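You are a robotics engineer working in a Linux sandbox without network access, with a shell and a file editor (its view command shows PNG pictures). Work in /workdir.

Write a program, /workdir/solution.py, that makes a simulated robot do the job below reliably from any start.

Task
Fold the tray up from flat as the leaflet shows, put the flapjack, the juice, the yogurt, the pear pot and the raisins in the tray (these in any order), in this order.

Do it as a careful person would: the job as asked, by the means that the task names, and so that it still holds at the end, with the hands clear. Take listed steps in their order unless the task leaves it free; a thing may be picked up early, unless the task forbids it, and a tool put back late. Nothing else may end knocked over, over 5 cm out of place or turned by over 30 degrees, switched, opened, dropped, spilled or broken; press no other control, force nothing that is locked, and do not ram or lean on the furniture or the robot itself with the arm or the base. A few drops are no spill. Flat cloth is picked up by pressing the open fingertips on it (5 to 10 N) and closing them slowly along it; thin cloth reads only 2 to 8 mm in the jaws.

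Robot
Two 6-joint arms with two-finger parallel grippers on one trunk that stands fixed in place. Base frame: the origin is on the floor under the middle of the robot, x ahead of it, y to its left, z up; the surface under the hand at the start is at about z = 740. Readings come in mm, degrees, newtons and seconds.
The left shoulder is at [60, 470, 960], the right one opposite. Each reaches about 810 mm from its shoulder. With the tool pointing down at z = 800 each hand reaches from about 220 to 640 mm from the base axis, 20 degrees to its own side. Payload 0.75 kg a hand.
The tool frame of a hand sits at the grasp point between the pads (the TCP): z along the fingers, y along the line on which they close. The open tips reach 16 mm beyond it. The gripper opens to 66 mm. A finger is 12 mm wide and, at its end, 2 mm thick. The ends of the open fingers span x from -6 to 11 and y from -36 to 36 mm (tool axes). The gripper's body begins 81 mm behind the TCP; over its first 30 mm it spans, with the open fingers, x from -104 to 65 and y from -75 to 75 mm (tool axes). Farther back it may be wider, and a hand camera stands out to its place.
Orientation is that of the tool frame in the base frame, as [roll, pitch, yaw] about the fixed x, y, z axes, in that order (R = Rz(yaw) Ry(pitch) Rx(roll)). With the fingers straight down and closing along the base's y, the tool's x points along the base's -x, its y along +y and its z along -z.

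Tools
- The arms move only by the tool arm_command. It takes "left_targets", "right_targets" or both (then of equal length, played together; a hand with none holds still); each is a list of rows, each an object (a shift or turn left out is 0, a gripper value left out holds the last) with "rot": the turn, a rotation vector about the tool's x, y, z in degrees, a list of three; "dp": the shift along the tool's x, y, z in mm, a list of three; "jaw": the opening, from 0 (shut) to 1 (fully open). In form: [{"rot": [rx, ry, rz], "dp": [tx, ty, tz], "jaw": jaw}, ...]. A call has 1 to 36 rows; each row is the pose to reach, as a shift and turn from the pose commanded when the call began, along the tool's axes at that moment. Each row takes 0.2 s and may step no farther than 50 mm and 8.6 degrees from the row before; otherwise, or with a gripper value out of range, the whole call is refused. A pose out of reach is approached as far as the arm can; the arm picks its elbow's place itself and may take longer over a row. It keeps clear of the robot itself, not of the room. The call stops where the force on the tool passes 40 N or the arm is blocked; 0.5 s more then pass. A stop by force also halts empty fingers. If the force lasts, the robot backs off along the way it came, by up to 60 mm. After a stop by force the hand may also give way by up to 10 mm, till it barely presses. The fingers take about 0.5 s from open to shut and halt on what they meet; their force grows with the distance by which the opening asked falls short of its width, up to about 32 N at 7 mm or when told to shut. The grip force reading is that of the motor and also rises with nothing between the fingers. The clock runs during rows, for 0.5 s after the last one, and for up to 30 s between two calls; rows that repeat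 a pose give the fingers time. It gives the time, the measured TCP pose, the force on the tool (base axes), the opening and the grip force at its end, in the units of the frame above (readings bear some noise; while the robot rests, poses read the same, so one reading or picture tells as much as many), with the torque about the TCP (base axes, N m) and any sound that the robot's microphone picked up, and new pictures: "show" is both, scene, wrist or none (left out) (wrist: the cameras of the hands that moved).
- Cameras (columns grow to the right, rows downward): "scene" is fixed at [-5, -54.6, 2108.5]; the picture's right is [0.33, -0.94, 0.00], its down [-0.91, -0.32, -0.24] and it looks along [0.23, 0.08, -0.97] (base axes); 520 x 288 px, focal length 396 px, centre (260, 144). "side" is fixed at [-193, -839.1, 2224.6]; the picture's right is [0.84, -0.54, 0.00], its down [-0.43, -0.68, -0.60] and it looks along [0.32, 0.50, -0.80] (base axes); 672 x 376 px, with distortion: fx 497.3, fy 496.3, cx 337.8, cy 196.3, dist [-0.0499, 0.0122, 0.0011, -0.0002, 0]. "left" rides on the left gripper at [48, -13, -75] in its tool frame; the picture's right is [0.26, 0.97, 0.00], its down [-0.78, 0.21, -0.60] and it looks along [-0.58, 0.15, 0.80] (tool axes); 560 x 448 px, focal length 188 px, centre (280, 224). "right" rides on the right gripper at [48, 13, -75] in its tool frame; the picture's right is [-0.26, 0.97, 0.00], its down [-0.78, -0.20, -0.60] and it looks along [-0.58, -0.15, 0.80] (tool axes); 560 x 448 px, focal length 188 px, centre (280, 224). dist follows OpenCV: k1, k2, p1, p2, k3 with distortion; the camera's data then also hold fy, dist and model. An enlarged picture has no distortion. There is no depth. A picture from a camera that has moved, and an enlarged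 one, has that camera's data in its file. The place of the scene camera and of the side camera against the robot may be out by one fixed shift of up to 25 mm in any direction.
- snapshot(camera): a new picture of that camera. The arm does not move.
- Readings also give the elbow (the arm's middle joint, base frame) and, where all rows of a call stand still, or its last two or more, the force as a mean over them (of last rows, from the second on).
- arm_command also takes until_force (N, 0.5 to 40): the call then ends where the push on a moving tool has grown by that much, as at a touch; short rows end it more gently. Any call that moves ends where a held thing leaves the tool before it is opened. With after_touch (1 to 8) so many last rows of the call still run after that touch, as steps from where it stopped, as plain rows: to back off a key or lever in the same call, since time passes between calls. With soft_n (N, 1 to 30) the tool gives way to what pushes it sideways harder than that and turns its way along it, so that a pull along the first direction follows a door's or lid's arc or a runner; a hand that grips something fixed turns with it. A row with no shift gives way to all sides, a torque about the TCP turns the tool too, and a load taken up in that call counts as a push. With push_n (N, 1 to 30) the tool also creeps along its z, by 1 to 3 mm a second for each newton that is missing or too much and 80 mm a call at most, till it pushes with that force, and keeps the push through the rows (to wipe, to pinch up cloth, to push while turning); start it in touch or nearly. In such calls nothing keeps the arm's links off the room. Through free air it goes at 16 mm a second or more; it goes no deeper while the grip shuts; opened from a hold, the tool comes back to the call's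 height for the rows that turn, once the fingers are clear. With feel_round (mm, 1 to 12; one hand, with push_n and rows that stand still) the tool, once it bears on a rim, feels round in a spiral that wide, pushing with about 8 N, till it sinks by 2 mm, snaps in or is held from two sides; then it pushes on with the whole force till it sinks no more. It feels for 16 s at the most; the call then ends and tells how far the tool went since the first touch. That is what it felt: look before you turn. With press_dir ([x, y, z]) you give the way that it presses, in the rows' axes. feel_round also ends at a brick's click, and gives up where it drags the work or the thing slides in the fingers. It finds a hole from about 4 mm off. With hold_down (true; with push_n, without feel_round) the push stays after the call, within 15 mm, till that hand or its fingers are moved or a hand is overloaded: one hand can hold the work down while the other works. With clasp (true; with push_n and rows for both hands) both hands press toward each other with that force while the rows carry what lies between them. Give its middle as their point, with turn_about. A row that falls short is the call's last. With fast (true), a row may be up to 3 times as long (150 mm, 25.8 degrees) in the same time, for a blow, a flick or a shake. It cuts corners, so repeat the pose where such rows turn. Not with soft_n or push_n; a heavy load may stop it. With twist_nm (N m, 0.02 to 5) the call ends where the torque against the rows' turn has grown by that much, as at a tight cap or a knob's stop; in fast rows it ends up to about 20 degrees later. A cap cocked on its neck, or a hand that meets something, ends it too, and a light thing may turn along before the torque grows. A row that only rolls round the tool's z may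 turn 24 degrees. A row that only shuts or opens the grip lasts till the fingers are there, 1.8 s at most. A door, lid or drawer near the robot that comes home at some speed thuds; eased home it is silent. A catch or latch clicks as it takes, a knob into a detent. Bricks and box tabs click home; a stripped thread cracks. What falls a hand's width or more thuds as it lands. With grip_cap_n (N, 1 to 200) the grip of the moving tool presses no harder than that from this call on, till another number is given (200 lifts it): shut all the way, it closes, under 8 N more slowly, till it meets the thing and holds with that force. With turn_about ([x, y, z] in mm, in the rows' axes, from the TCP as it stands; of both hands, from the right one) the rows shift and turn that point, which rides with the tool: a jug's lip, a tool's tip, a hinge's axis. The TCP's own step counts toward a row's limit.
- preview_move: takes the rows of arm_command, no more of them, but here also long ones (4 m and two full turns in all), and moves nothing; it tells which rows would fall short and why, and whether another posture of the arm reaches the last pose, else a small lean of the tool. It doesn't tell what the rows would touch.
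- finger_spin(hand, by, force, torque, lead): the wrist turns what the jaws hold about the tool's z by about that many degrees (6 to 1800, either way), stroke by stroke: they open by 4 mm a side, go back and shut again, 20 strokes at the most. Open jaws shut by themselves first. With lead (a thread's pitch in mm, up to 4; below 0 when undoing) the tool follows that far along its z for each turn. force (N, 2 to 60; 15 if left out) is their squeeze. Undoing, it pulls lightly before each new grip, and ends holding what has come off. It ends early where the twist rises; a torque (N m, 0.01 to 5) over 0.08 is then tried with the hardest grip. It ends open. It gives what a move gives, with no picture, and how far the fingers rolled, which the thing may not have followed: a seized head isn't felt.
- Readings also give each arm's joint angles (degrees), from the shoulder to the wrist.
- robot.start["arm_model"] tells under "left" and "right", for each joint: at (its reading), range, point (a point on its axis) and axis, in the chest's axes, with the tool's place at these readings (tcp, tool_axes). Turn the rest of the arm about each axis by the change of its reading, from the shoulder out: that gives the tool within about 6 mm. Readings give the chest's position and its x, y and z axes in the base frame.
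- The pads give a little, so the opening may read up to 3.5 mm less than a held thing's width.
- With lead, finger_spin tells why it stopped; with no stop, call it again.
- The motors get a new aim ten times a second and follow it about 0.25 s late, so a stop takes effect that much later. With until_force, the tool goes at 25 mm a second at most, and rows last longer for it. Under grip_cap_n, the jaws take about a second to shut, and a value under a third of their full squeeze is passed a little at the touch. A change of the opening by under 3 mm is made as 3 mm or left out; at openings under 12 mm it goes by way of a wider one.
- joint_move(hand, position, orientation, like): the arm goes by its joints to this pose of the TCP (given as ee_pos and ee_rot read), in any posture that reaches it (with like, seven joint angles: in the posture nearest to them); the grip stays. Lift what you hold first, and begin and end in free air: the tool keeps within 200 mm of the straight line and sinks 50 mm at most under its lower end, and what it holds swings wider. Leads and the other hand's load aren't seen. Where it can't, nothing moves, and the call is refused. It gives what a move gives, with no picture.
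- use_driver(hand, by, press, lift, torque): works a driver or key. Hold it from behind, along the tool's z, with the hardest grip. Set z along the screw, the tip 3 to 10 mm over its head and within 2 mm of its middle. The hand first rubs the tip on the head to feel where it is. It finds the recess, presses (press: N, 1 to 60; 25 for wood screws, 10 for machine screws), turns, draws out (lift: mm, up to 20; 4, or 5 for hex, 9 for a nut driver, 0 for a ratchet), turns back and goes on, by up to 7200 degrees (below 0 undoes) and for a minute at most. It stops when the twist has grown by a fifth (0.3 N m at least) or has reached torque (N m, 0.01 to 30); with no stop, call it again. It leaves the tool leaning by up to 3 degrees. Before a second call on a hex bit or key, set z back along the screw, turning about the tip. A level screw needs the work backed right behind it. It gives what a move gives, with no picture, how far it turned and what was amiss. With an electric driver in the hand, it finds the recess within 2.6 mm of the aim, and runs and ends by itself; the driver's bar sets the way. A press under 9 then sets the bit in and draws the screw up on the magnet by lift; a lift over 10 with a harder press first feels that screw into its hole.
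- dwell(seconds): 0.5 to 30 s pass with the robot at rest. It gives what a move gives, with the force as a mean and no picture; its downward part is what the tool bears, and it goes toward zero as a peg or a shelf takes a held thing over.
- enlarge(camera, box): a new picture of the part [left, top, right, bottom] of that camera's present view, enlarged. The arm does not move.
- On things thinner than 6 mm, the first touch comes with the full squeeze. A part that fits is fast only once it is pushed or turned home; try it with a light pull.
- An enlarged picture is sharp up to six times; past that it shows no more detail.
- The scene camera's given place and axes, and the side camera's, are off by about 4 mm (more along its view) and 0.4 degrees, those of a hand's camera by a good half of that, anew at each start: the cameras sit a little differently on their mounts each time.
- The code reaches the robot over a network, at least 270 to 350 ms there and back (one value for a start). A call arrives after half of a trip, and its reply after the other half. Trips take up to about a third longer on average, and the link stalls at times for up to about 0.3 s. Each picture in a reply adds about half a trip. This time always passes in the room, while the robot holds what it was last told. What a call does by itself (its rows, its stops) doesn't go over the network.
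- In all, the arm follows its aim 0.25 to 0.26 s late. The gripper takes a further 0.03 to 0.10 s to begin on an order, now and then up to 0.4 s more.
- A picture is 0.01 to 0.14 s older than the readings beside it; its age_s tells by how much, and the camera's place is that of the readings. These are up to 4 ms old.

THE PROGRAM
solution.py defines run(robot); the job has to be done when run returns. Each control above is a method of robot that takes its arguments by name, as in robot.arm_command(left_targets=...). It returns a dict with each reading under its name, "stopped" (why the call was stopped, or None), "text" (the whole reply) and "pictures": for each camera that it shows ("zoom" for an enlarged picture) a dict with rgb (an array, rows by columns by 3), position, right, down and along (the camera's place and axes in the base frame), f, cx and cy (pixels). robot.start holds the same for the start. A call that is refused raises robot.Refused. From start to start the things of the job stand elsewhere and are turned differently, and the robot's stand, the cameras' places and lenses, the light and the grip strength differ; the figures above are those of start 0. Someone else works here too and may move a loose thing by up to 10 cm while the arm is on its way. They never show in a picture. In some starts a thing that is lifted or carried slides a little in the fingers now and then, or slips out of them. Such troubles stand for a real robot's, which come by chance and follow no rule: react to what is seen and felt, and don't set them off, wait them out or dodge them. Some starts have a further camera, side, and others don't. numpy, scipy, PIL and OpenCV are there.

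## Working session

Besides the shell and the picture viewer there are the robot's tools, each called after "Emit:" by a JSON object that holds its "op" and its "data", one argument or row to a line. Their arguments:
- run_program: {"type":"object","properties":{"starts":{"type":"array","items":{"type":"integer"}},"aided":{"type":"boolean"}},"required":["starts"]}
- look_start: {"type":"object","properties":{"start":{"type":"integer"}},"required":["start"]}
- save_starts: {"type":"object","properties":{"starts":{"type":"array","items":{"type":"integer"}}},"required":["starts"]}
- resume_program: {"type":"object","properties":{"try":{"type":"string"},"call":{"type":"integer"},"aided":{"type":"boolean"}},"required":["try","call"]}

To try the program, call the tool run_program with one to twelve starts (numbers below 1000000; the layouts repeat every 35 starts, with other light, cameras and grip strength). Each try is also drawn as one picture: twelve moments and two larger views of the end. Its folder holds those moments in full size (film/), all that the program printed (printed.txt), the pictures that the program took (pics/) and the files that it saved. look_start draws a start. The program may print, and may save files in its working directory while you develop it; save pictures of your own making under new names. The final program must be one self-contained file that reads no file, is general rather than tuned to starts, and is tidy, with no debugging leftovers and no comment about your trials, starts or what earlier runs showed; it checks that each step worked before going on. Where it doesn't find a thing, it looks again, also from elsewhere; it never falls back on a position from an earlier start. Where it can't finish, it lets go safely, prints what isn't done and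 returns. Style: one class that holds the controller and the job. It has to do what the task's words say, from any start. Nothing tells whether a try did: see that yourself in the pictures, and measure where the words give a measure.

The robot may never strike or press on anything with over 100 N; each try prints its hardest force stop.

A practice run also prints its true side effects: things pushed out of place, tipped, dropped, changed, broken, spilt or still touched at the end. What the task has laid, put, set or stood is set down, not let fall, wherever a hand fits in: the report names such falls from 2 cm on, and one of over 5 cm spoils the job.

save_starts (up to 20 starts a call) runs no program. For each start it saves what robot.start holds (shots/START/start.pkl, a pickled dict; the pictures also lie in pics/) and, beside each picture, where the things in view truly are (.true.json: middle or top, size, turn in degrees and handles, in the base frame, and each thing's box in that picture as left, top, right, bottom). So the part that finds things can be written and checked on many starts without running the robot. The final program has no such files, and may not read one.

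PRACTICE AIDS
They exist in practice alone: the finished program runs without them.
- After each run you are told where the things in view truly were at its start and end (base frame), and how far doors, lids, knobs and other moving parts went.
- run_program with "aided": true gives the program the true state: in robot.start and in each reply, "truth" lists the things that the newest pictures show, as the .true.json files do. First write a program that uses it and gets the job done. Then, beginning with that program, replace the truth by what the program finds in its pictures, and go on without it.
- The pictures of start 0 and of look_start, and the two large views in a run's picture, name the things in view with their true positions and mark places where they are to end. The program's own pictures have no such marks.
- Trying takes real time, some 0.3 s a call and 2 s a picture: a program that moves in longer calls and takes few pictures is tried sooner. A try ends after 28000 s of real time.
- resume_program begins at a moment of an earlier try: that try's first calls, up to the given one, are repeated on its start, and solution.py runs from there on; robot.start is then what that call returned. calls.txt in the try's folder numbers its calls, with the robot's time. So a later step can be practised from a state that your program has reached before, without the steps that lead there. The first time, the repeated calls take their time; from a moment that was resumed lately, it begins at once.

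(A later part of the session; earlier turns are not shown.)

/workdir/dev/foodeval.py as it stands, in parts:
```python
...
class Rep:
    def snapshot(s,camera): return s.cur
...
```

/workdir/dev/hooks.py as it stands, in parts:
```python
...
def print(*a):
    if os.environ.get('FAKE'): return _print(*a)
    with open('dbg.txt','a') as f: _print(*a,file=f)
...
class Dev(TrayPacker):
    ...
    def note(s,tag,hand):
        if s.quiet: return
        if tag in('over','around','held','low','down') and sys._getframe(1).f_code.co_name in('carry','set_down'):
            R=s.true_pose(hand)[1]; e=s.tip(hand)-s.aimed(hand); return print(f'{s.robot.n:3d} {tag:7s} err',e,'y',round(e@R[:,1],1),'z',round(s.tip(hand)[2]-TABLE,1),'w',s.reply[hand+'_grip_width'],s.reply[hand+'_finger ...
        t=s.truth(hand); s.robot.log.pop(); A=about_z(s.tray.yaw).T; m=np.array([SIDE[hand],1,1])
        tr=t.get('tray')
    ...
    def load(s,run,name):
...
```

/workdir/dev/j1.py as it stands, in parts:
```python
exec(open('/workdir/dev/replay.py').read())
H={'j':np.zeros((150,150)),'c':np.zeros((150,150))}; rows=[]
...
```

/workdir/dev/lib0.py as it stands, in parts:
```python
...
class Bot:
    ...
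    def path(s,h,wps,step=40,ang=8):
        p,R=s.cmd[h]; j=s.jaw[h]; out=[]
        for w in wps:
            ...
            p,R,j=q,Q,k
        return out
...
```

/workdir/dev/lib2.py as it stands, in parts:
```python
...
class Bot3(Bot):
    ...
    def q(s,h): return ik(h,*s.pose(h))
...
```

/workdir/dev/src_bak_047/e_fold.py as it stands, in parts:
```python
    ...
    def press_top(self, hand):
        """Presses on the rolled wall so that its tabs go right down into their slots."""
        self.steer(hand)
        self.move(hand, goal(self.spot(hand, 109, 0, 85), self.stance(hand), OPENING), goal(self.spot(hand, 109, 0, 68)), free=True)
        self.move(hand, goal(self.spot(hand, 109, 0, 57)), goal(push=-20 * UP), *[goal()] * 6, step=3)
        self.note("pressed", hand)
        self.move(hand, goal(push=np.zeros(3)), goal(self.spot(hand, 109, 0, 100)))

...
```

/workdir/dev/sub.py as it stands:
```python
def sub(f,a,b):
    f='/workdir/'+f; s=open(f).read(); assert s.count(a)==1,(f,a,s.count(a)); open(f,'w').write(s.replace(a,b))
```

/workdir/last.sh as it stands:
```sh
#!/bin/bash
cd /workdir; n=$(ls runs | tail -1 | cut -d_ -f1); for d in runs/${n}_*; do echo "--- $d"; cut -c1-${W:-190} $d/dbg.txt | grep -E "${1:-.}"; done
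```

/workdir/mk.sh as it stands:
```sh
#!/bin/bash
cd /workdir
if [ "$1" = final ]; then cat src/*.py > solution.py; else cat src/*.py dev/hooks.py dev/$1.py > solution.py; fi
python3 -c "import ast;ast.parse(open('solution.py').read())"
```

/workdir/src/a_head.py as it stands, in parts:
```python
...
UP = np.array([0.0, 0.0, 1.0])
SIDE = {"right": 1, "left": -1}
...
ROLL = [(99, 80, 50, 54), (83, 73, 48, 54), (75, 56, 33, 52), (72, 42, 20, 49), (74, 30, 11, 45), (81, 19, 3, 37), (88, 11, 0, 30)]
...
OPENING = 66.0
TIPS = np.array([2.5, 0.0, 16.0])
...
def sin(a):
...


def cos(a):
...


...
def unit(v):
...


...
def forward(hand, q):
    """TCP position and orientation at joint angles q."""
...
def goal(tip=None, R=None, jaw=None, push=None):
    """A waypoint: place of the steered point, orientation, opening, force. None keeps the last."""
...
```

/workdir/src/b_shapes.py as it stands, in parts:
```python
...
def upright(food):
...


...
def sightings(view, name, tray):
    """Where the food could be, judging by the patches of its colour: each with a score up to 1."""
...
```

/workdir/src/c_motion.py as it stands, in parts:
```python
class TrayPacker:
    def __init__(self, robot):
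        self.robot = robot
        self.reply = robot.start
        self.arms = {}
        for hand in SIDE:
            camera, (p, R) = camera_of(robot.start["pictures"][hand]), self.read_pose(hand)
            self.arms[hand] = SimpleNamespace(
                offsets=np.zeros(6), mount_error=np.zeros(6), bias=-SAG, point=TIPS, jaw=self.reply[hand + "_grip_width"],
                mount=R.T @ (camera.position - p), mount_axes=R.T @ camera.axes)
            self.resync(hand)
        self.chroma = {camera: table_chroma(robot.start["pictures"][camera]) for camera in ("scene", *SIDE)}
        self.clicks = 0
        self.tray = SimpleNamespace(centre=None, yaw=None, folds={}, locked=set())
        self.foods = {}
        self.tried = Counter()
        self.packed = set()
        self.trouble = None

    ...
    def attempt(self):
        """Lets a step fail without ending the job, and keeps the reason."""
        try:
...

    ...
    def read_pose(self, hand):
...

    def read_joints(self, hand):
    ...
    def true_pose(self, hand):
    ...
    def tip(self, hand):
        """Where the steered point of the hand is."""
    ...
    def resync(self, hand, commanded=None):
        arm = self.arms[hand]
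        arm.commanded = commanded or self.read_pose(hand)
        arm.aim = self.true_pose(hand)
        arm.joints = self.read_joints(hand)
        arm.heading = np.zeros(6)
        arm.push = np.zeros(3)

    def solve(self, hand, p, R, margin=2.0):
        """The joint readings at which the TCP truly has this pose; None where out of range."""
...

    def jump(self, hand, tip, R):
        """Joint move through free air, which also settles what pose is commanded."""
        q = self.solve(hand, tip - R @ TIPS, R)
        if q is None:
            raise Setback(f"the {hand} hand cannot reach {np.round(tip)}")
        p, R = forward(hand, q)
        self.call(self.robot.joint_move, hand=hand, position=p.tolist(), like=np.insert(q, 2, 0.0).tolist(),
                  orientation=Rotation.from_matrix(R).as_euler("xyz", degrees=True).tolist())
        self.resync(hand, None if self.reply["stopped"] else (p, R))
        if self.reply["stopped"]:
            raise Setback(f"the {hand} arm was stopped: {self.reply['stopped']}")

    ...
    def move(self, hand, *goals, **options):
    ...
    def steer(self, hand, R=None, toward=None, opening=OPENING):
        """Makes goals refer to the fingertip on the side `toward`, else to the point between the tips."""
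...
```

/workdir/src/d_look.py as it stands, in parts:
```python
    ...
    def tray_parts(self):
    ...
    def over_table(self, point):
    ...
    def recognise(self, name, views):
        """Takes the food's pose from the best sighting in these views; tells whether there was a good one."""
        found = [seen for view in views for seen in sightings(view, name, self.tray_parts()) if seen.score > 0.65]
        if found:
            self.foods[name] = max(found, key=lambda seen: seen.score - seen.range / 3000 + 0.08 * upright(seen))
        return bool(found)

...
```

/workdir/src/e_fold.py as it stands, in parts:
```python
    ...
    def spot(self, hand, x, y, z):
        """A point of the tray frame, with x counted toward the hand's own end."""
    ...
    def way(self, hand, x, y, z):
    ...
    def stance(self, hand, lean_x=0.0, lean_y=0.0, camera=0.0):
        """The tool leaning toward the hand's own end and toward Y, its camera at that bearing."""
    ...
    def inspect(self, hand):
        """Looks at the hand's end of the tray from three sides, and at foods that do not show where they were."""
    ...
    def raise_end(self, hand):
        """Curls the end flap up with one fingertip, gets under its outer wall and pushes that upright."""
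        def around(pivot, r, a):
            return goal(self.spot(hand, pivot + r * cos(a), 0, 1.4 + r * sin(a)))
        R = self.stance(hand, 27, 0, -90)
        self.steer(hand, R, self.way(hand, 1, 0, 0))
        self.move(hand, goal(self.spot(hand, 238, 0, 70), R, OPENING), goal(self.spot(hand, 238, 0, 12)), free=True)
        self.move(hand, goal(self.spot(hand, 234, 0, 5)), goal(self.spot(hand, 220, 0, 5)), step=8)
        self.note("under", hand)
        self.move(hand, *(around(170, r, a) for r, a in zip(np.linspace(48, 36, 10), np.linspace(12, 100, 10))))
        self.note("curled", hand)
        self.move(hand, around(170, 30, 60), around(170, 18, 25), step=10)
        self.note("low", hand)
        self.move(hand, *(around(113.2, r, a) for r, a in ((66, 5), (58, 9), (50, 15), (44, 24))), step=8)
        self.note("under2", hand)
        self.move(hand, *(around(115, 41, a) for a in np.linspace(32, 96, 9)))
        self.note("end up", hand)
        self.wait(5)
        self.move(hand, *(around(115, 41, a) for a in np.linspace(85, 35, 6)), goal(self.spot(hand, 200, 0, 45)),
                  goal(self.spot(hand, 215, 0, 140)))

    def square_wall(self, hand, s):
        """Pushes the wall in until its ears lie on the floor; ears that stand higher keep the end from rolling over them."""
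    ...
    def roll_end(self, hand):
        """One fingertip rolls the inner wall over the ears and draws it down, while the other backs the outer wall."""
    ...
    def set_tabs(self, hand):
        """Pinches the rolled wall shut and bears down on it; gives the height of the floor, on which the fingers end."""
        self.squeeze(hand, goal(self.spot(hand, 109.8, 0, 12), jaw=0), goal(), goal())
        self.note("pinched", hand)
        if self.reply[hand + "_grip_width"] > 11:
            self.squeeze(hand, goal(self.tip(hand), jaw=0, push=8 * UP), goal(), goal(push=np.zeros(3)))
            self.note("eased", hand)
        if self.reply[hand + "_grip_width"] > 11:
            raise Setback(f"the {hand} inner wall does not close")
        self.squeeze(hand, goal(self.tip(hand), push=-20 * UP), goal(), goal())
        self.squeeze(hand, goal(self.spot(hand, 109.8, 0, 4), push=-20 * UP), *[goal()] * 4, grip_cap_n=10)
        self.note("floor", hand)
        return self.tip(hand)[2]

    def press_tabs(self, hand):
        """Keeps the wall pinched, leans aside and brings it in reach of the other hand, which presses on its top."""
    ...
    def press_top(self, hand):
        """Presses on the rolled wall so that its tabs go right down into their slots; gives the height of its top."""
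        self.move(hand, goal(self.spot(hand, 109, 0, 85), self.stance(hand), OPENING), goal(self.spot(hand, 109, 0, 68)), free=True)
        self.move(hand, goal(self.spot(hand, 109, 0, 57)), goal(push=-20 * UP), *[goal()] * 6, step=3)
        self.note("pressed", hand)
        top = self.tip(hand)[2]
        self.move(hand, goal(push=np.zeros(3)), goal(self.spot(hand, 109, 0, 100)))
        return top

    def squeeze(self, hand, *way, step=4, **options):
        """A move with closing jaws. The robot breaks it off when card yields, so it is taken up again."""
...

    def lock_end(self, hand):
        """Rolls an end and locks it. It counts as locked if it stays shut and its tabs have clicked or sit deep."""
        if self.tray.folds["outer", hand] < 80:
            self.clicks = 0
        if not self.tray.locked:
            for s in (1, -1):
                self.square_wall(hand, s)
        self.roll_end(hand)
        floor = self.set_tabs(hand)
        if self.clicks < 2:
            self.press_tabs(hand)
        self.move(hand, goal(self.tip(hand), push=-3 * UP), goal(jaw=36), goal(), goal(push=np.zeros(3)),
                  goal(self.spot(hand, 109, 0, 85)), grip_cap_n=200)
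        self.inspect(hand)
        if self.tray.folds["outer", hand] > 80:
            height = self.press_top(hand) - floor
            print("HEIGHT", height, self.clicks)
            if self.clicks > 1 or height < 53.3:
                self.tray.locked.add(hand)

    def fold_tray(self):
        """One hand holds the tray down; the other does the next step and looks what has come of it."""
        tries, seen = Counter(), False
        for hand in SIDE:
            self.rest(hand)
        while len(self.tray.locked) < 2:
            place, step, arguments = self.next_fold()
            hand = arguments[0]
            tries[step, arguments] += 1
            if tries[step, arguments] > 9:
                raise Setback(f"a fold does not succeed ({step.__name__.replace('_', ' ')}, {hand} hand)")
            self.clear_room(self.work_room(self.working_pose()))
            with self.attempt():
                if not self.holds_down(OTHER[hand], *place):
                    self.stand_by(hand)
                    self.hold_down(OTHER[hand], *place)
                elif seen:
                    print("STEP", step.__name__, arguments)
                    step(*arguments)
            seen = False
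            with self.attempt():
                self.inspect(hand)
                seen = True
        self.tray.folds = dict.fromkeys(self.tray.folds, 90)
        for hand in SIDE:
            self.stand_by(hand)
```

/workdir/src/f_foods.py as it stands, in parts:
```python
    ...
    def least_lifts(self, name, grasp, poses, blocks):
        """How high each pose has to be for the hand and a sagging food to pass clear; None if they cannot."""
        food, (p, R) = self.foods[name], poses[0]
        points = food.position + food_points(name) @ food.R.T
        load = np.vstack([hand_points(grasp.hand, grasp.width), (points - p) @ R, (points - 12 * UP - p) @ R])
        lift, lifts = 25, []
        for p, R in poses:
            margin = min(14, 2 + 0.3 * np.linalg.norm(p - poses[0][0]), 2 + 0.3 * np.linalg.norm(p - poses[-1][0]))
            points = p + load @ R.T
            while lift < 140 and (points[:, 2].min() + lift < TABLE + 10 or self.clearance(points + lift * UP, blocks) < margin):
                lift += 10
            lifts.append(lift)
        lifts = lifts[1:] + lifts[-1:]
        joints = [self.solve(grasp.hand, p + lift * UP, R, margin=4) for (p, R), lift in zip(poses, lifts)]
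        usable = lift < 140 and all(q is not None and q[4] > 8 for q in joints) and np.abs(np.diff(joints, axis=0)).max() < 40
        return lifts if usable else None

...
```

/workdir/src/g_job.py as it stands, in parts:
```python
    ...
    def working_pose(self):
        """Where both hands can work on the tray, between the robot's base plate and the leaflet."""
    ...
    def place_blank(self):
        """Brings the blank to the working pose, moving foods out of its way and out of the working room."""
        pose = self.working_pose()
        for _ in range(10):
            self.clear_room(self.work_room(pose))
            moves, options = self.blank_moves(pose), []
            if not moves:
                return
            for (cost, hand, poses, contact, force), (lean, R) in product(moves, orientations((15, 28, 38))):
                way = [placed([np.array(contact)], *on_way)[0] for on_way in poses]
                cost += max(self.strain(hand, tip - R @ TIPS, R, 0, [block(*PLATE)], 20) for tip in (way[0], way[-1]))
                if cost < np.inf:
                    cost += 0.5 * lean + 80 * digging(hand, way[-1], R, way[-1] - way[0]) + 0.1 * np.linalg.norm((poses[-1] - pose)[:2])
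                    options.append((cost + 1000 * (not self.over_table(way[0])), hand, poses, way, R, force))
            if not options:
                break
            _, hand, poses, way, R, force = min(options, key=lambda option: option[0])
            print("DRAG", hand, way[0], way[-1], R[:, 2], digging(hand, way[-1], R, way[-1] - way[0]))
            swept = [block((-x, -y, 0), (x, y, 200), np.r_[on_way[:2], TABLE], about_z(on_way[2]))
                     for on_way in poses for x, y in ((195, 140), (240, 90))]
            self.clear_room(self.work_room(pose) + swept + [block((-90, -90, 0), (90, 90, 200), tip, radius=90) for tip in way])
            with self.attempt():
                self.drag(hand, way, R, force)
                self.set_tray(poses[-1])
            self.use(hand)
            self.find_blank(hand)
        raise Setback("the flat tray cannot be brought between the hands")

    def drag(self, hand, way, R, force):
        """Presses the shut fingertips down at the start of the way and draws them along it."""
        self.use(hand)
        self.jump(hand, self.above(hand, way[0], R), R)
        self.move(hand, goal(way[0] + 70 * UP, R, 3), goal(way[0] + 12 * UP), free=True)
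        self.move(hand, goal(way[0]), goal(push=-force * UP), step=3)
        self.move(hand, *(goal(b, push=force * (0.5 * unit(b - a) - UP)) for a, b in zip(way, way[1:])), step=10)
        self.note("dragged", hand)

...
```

```bash
cd /workdir && python3 - <<'EOF'
import sys; sys.path.insert(0,'/workdir/dev')
from sub import sub
sub('src/c_motion.py','''        arm = self.arms[hand]
        arm.commanded = commanded or self.read_pose(hand)
        arm.aim = self.true_pose(hand)
        arm.joints = self.read_joints(hand)
''','''        """Starts afresh from where the hand is. After a stop, the robot commands the pose that holds it there."""
        arm = self.arms[hand]
        arm.aim = self.true_pose(hand)
        arm.joints = self.read_joints(hand)
        arm.commanded = commanded or forward(hand, arm.joints + arm.bias)
''')
sub('src/c_motion.py','''    def jump(self, hand, tip, R):''','''    def passable(self, hand, poses):
        """Whether the arm can go through these TCP poses without a joint having to swing round."""
        joints = [self.solve(hand, p, R, margin=4) for p, R in poses]
        return all(q is not None and q[4] > 8 for q in joints) and np.abs(np.diff(joints, axis=0)).max() < 40

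    def jump(self, hand, tip, R):''')
sub('src/f_foods.py','''        joints = [self.solve(grasp.hand, p + lift * UP, R, margin=4) for (p, R), lift in zip(poses, lifts)]
        usable = lift < 140 and all(q is not None and q[4] > 8 for q in joints) and np.abs(np.diff(joints, axis=0)).max() < 40
''','''        usable = lift < 140 and self.passable(grasp.hand, [(p + lift * UP, R) for (p, R), lift in zip(poses, lifts)])
''')
sub('src/g_job.py','''                if cost < np.inf:
''','''                if cost < np.inf and self.passable(hand, [(tip - R @ TIPS, R) for tip in way]):
''')
sub('src/g_job.py','''                    options.append((cost + 1000 * (not self.over_table(way[0])), hand, poses, way, R, force))''',
'''                    cost += 1000 * (not self.over_table(way[0])) + 200 * failures[hand, force]
                    options.append((cost, hand, poses, way, R, force))''')
sub('src/g_job.py','''        pose = self.working_pose()
        for _ in range(10):''','''        pose, failures = self.working_pose(), Counter()
        for _ in range(14):''')
sub('src/g_job.py','''            with self.attempt():
                self.drag(hand, way, R, force)
''','''            failures[hand, force] += 1
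            with self.attempt():
                self.drag(hand, way, R, force)
                failures.clear()
''')
sub('src/g_job.py','''        """Presses the shut fingertips down at the start of the way and draws them along it."""''','''        """Presses the shut fingertips down at the start of the way and draws them along it, easing off if they dig in."""''')
sub('src/g_job.py','''        self.move(hand, *(goal(b, push=force * (0.5 * unit(b - a) - UP)) for a, b in zip(way, way[1:])), step=10)
''','''        pressure = force
        for a, b in zip(way, way[1:]):
            pressure -= 0.5 * max(self.reply[hand + "_ft_force"][2] - force - 6, 0)
            self.move(hand, goal(b, push=0.5 * force * unit(b - a) - pressure * UP), step=10)
''')
sub('src/d_look.py','''        found = [seen for view in views for seen in sightings(view, name, self.tray_parts()) if seen.score > 0.65]''',
'''        found = [seen for view in views for seen in sightings(view, name, self.tray_parts()) if seen.score > (0.65 if upright(seen) else 0.8)]''')
EOF
cat > dev/k7.py <<'EOF'
def raise_end(self, hand):
    def around(pivot, r, a):
        return goal(self.spot(hand, pivot + r * cos(a), 0, 1.4 + r * sin(a)))
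    R = self.stance(hand, 27, 0, -90)
    self.steer(hand, R, self.way(hand, 1, 0, 0))
    self.move(hand, goal(self.spot(hand, 238, 0, 70), R, OPENING), goal(self.spot(hand, 238, 0, 12)), free=True)
    self.move(hand, goal(self.spot(hand, 234, 0, 5)), goal(self.spot(hand, 220, 0, 5)), step=8)
    self.note("under", hand)
    self.move(hand, *(around(170, r, a) for r, a in zip(np.linspace(48, 36, 10), np.linspace(12, 100, 10))))
    self.note("curled", hand)
    self.move(hand, around(170, 30, 60), around(170, 18, 25), step=10)
    self.note("low", hand)
    for x,z in ((182,2),(174,1),(168,1),(162,1),(156,3),(153,10),(152,19)):
        self.move(hand, goal(self.spot(hand,x,0,z)), step=4); self.note(str(x),hand)
        if x in(168,162): self.robot.snapshot(camera=hand)
    self.move(hand, *(around(115, 41, a) for a in np.linspace(32, 96, 9)))
    self.note("end up", hand)
def exp(j):
    j.load('074_start35','462'); j.full=True
    raise_end(j,'right')
EOF
./mk.sh k7
```

```text
(no output)
```

Emit:
{"op": "resume_program", "data": {
  "try": "074_start35",
  "call": 462,
  "aided": true
}}

```text
start 35: the program ran to its end; ended at 1008 s after 25 calls; force stops 2, the hardest at 40 N; side effects: togo is still touched; togo right side is still touched; picture: runs/077_start35/film.png
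truly, at the start (base frame, mm): tray middle [395.0, -49.0, 741.0], turned -124.0 degrees; flapjack middle [586.0, -163.0, 751.0], turned 88.0 degrees; tray inside top [398.0, -51.0, 743.0], turned -124.0 degrees; juice middle [325.0, 346.0, 792.0], turned 179.0 degrees; yogurt middle [283.0, -332.0, 783.0], turned 152.0 degrees; pear pot middle [494.0, -319.0, 764.0], turned 117.0 degrees; raisins middle [524.0, 276.0, 776.0], turned 59.0 degrees; tray right back ear middle [400.0, -226.0, 741.0], turned to 0.0 degrees (shut 90.0, open 0.0); tray right wall top middle [301.0, -191.0, 741.0], turned to 0.0 degrees (shut 90.0, open 0.0); tray right outer wall middle [318.0, -166.0, 741.0], turned to 0.0 degrees (shut 90.0, open 0.0); tray right inner wall middle [285.0, -215.0, 741.0], turned to 0.0 degrees (shut 90.0, open 0.0); tray back wall middle [481.0, -106.0, 741.0], turned to 0.0 degrees (shut 90.0, open 0.0); tray right front ear middle [231.0, -113.0, 741.0], turned to 0.0 degrees (shut 90.0, open 0.0); tray front wall middle [309.0, 8.0, 741.0], turned to 0.0 degrees (shut 90.0, open 0.0); tray left front ear middle [390.0, 127.0, 741.0], turned to 0.0 degrees (shut 90.0, open 0.0); tray left outer wall middle [472.0, 68.0, 741.0], turned to 0.0 degrees (shut 90.0, open 0.0)
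truly, at the end (base frame, mm): tray middle [383.0, -42.0, 741.0], turned -94.0 degrees; flapjack middle [398.0, -580.0, 751.0], turned 88.0 degrees; tray inside top [387.0, -43.0, 743.0], turned -94.0 degrees; juice middle [275.0, 281.0, 792.0], turned 179.0 degrees; yogurt middle [316.0, -480.0, 783.0], turned 153.0 degrees; pear pot middle [479.0, -480.0, 764.0], turned 117.0 degrees; raisins middle [516.0, 364.0, 776.0], turned 59.0 degrees; tray right inner wall middle [376.0, -132.0, 818.0], turned to 6.9 degrees (shut 90.0, open 0.0); tray right wall top middle [375.0, -153.0, 797.0], turned to 38.9 degrees (shut 90.0, open 0.0); tray right outer wall middle [375.0, -155.0, 768.0], turned to 90.5 degrees (shut 90.0, open 0.0); tray right back ear middle [418.0, -155.0, 768.0], turned to 90.0 degrees (shut 90.0, open 0.0); tray right front ear middle [332.0, -149.0, 768.0], turned to 90.0 degrees (shut 90.0, open 0.0); tray left inner wall middle [391.0, 64.0, 768.0], turned to 89.5 degrees (shut 90.0, open 0.0); tray left outer wall middle [392.0, 71.0, 768.0], turned to 89.4 degrees (shut 90.0, open 0.0); tray left wall top middle [391.0, 67.0, 795.0], turned to 89.7 degrees (shut 90.0, open 0.0); tray back wall middle [461.0, -48.0, 768.0], turned to 87.2 degrees (shut 90.0, open 0.0)
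truly, parts that move: tray right back ear turns from 90 (shut) to 0 (open) degrees: 0 at the start, -39 to 136.7 on the way, 90 at the end; tray right wall top turns from 90 (shut) to 0 (open) degrees: 0 at the start, -0.1 to 78.2 on the way, 38.9 at the end; tray right outer wall turns from 90 (shut) to 0 (open) degrees: 0 at the start, 0 to 90.5 on the way, 90.5 at the end; tray right inner wall turns from 90 (shut) to 0 (open) degrees: 0 at the start, 0 to 19.7 on the way, 6.9 at the end; tray back wall turns from 90 (shut) to 0 (open) degrees: 0 at the start, 0 to 144.7 on the way, 87.2 at the end; tray right front ear turns from 90 (shut) to 0 (open) degrees: 0 at the start, -51.8 to 142.1 on the way, 90 at the end; tray front wall turns from 90 (shut) to 0 (open) degrees: 0 at the start, 0 to 152.7 on the way, 90.8 at the end; tray left front ear turns from 90 (shut) to 0 (open) degrees: 0 at the start, -51.8 to 138.7 on the way, 89.6 at the end
```

```bash
cd /workdir && W=250 ./last.sh | sed -E 's/(bw|fw|l[a-z]+|r[bf]e)=[-0-9]+ ?//g'
```

```text
--- runs/077_start35
465 under     r tip [218.9   0.9   4.8] err [-1.1  0.9 -0.2] F [ 1.3 -3.8  2.7] w 65.8 riw=5 rwt=17 ('|', 383, -44, 741, -95)
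467 curled    r tip [164.8   0.8  36. ] err [ 1.   0.8 -0.9] F [ 6.3 -4.6  2.8] w 66.1 riw=17 row=4 rwt=78 ('|', 383, -44, 741, -95)
469 low       r tip [185.9   0.3   8.2] err [-0.4  0.3 -0.8] F [-0.9  1.   2.1] w 65.8 riw=7 rwt=40 ('|', 383, -44, 741, -95)
471 182       r tip [180.8   0.7   1.5] err [-1.2  0.7 -0.5] F [ 2.9 -2.2  1.5] w 66.1 riw=7 rwt=40 ('|', 383, -44, 741, -95)
473 174       r tip [173.9   1.7   1.1] err [-0.1  1.7  0.1] F [ 6.5 -4.2  6.4] w 66.1 riw=7 row=2 rwt=43 ('|', 383, -44, 741, -95)
475 168       r tip [168.9   1.4   1.1] err [0.9 1.4 0.1] F [ 7.3 -2.4  4.1] w 66.1 riw=8 row=2 rwt=46 ('|', 383, -44, 741, -95)
478 162       r tip [167.4   2.5   0.9] err [ 5.4  2.5 -0.1] F [16.3 -9.6 13.2] w 66.1 riw=7 row=4 rwt=46 ('|', 383, -44, 741, -95)
481 156       r tip [165.4   3.2   0.9] err [ 9.4  3.2 -2.1] F [ 21.6 -10.6  12.8] w 66.1 riw=7 row=4 rwt=52 ('|', 383, -43, 741, -94)
483 153       r tip [164.7   3.2   3.2] err [11.7  3.2 -6.8] F [16.1 -1.6 -2.5] w 66.1 riw=7 row=6 rwt=56 ('|', 383, -43, 741, -94)
485 152       r tip [162.3   3.   12.6] err [10.3  3.  -6.4] F [13.2  1.2 -3.3] w 66.1 riw=7 row=17 rwt=50 ('|', 383, -43, 741, -94)
487 end up    r tip [112.7   0.7  41.8] err [ 2.   0.7 -0.4] F [ 7.9 -3.8  4.3] w 66.1 riw=7 row=90 rwt=39 ('|', 383, -42, 741, -94)
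```

```bash
cd /workdir && python3 - <<'EOF'
import sys; sys.path.insert(0,'/workdir/dev')
from sub import sub
sub('src/e_fold.py','''        self.move(hand, around(170, 30, 60), around(170, 18, 25), step=10)
        self.note("low", hand)
        self.move(hand, *(around(113.2, r, a) for r, a in ((66, 5), (58, 9), (50, 15), (44, 24))), step=8)
''','''        self.move(hand, around(170, 30, 60), around(170, 18, 25), around(170, 12, 2), step=10)
        self.note("low", hand)
        self.move(hand, *(around(113.2, r, a) for r, a in ((48, 0), (43, 4), (42, 14), (43, 24))), step=5)
''')
sub('src/e_fold.py','''"""Curls the end flap up with one fingertip, gets under its outer wall and pushes that upright."""''','''"""Curls the end flap up with one fingertip, lifts its outer wall by the edge and pushes that upright."""''')
sub('src/e_fold.py','''        self.note("floor", hand)
        return self.tip(hand)[2]
''','''        self.note("floor", hand)
''')
sub('src/e_fold.py','''"""Pinches the rolled wall shut and bears down on it; gives the height of the floor, on which the fingers end."""''','''"""Pinches the rolled wall shut and bears down on it, so that its tabs click into their slots."""''')
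sub('src/e_fold.py','''so that its tabs go right down into their slots; gives the height of its top."""''','''so that its tabs go right down into their slots."""''')
sub('src/e_fold.py','''goal(push=-20 * UP), *[goal()] * 6, step=3)
        self.note("pressed", hand)
        top = self.tip(hand)[2]
        self.move(hand, goal(push=np.zeros(3)), goal(self.spot(hand, 109, 0, 100)))
        return top
''','''goal(push=-18 * UP), goal(), step=3)
        self.move(hand, goal(push=-np.clip(18 + 29 - self.reply[hand + "_ft_force"][2], 18, 30) * UP), *[goal()] * 6)
        self.note("pressed", hand)
        self.move(hand, goal(push=np.zeros(3)), goal(self.spot(hand, 109, 0, 100)))
''')
s=open('/workdir/src/e_fold.py').read()
a=s.index('    def lock_end'); b=s.index('    def fold_tray')
s=s[:a]+'''    def close_end(self, hand):
        """Rolls an end and sets its tabs, with the other hand's help if they do not click."""
        if not self.tray.locked:
            for s in (1, -1):
                self.square_wall(hand, s)
        self.roll_end(hand)
        self.set_tabs(hand)
        if self.clicks < 2:
            self.press_tabs(hand)
        self.move(hand, goal(self.tip(hand), push=-3 * UP), goal(jaw=36), goal(), goal(push=np.zeros(3)),
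                  goal(self.spot(hand, 109, 0, 85)), grip_cap_n=200)
        self.inspect(hand)

    def lock_end(self, hand):
        """An end counts as locked if it stays shut by itself, and both tabs have clicked or it has been pressed thrice."""
        if self.tray.folds["outer", hand] < 80:
            self.clicks = self.presses = 0
        if self.clicks < 2:
            self.close_end(hand)
        if self.tray.folds["outer", hand] > 80:
            with self.attempt():
                self.press_top(hand)
            self.presses += 1
            print("HEIGHT", self.presses, self.clicks)
            if self.clicks > 1 or self.presses > 2:
                self.tray.locked.add(hand)

'''+s[b:]
open('/workdir/src/e_fold.py','w').write(s)
sub('src/c_motion.py','self.clicks = 0','self.clicks = self.presses = 0')
EOF
cat > dev/k6.py <<'EOF'
def exp(j):
    j.load('074_start36','378'); j.full=True; j.presses=0; hand='left'; self=j
    for h in SIDE: j.resync(h); j.steer(h)
    j.arms[hand].jaw=33
    def inner_tip(x, z, lean=50, opening=54):
        R = self.stance(hand, lean, 0, -90)
        return goal(self.spot(hand, x + opening / 2 * cos(lean), 0, z - opening / 2 * sin(lean)), R, opening)
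    j.move('right',goal(push=-19*UP)); j.note('hold','right')
    j.squeeze(hand,inner_tip(*ROLL[-1])); j.note('low',hand)
    j.set_tabs(hand)
    self.move(hand, goal(self.tip(hand), push=-3 * UP), goal(jaw=36), goal(), goal(push=np.zeros(3)),
                  goal(self.spot(hand, 109, 0, 85)), grip_cap_n=200)
    j.inspect(hand); j.lock_end(hand)
EOF
./mk.sh k6
```

```text
(no output)
```

Emit:
{"op": "resume_program", "data": {
  "try": "074_start36",
  "call": 391,
  "aided": true
}}

```text
start 36: the program ran to its end; ended at 875 s after 25 calls; force stops 0; side effects: togo is still touched; picture: runs/078_start36/film.png
truly, at the start (base frame, mm): tray middle [399.0, -74.0, 741.0], turned -62.0 degrees; flapjack middle [432.0, -434.0, 751.0], turned 78.0 degrees; tray inside top [403.0, -73.0, 743.0], turned -62.0 degrees; juice middle [460.0, 288.0, 792.0], turned 140.0 degrees; yogurt middle [666.0, -228.0, 783.0], turned 173.0 degrees; pear pot middle [323.0, -331.0, 764.0], turned -133.0 degrees; raisins middle [444.0, 427.0, 776.0], turned 57.0 degrees; tray right front ear middle [376.0, -250.0, 741.0], turned to 0.0 degrees (shut 90.0, open 0.0); tray right outer wall middle [464.0, -198.0, 741.0], turned to 0.0 degrees (shut 90.0, open 0.0); tray front wall middle [308.0, -122.0, 741.0], turned to 0.0 degrees (shut 90.0, open 0.0); tray right wall top middle [478.0, -225.0, 741.0], turned to 0.0 degrees (shut 90.0, open 0.0); tray right inner wall middle [492.0, -251.0, 741.0], turned to 0.0 degrees (shut 90.0, open 0.0); tray left inner wall middle [306.0, 102.0, 741.0], turned to 0.0 degrees (shut 90.0, open 0.0); tray left wall top middle [320.0, 76.0, 741.0], turned to 0.0 degrees (shut 90.0, open 0.0); tray left outer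 wall middle [334.0, 49.0, 741.0], turned to 0.0 degrees (shut 90.0, open 0.0); tray left front ear middle [242.0, 6.0, 741.0], turned to 0.0 degrees (shut 90.0, open 0.0)
truly, at the end (base frame, mm): tray middle [396.0, -46.0, 741.0], turned -92.0 degrees; flapjack middle [400.0, -546.0, 751.0], turned 75.0 degrees; tray inside top [400.0, -46.0, 743.0], turned -92.0 degrees; juice middle [313.0, 373.0, 792.0], turned 139.0 degrees; yogurt middle [522.0, -526.0, 783.0], turned 173.0 degrees; pear pot middle [302.0, -465.0, 764.0], turned -134.0 degrees; raisins middle [444.0, 427.0, 776.0], turned 57.0 degrees; tray left wall top middle [400.0, 64.0, 794.0], turned to 90.8 degrees (shut 90.0, open 0.0); tray left inner wall middle [400.0, 60.0, 768.0], turned to 88.4 degrees (shut 90.0, open 0.0); tray left outer wall middle [400.0, 67.0, 768.0], turned to 89.5 degrees (shut 90.0, open 0.0); tray right front ear middle [349.0, -161.0, 766.0], turned to 79.1 degrees (shut 90.0, open 0.0); tray front wall middle [320.0, -43.0, 768.0], turned to 91.2 degrees (shut 90.0, open 0.0); tray right back ear middle [435.0, -165.0, 768.0], turned to 78.1 degrees (shut 90.0, open 0.0); tray back wall middle [473.0, -49.0, 768.0], turned to 87.9 degrees (shut 90.0, open 0.0); tray left back ear middle [443.0, 62.0, 768.0], turned to 89.6 degrees (shut 90.0, open 0.0); tray left front ear middle [358.0, 66.0, 766.0], turned to 89.6 degrees (shut 90.0, open 0.0)
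truly, parts that move: tray right front ear turns from 90 (shut) to 0 (open) degrees: 0 at the start, 0 to 79.1 on the way, 79.1 at the end; tray right outer wall turns from 90 (shut) to 0 (open) degrees: 0 at the start, 0 to 0.8 on the way, 0.8 at the end; tray front wall turns from 90 (shut) to 0 (open) degrees: 0 at the start, 0 to 91.4 on the way, 91.2 at the end; tray right wall top turns from 90 (shut) to 0 (open) degrees: 0 at the start, 0 to 0.9 on the way, 0.9 at the end; tray right inner wall turns from 90 (shut) to 0 (open) degrees: 0 at the start, 0 to 0 on the way, 0 at the end; tray left inner wall turns from 90 (shut) to 0 (open) degrees: 0 at the start, 0 to 109.5 on the way, 88.4 at the end; tray left wall top turns from 90 (shut) to 0 (open) degrees: 0 at the start, 0 to 99 on the way, 90.8 at the end; tray left outer wall turns from 90 (shut) to 0 (open) degrees: 0 at the start, 0 to 90.4 on the way, 89.5 at the end
```

```bash
cd /workdir && W=250 ./last.sh | sed -E 's/(bw|fw|[lr][bf]e)=[-0-9]+ ?//g'
```

```text
--- runs/078_start36
380 hold      r tip [32.6 -2.   4.8] err [ 0.2 -0.1 -0.2] F [-12.   10.4  21.9] w 24.4 liw=54 low=90 lwt=99 ('|', 398, -45, 741, -93)
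382 low       l tip [101.6   0.2  11.8] err [-1.4  0.2  0.8] F [-2.4  1.9  2.6] w 29.8 liw=57 low=90 lwt=99 ('|', 398, -45, 741, -93)
384 pinched   l tip [106.7   0.1  12.9] err [-3.1  0.1  0.9] F [-3.4  1.6  1.6] w 15.1 liw=103 low=90 lwt=71 ('|', 398, -45, 741, -93)
386 eased     l tip [108.2  -1.8  12.6] err [ 1.5 -1.9 -0.4] F [-1.4  1.5  6.8] w 8.4 liw=110 low=90 lwt=71 ('|', 396, -46, 741, -92)
   !! 388 heard: click, click
389 floor     l tip [108.6  -5.8   1.4] err [-1.2 -5.8 -2.6] F [-9.1  2.9 16.7] w 9.1 liw=99 low=90 lwt=81 ('|', 396, -46, 741, -92)
INSPECT left 398 [391.9 -40.7 -91.4] 0.76 [92 86 89 86 88 90 90] [396.0, -46.0] -92.0 [88 ? 91 ? 90 81 98] t 857.6
402 pressed   l tip [109.2  -0.9  54.3] err [ 0.2 -0.9 -2.7] F [-17.   12.6  26.9] w 64.8 liw=88 low=89 lwt=91 ('|', 396, -46, 741, -92)
HEIGHT 1 2
```

```bash
cd /workdir && ./mk.sh all
```

```text
(no output)
```

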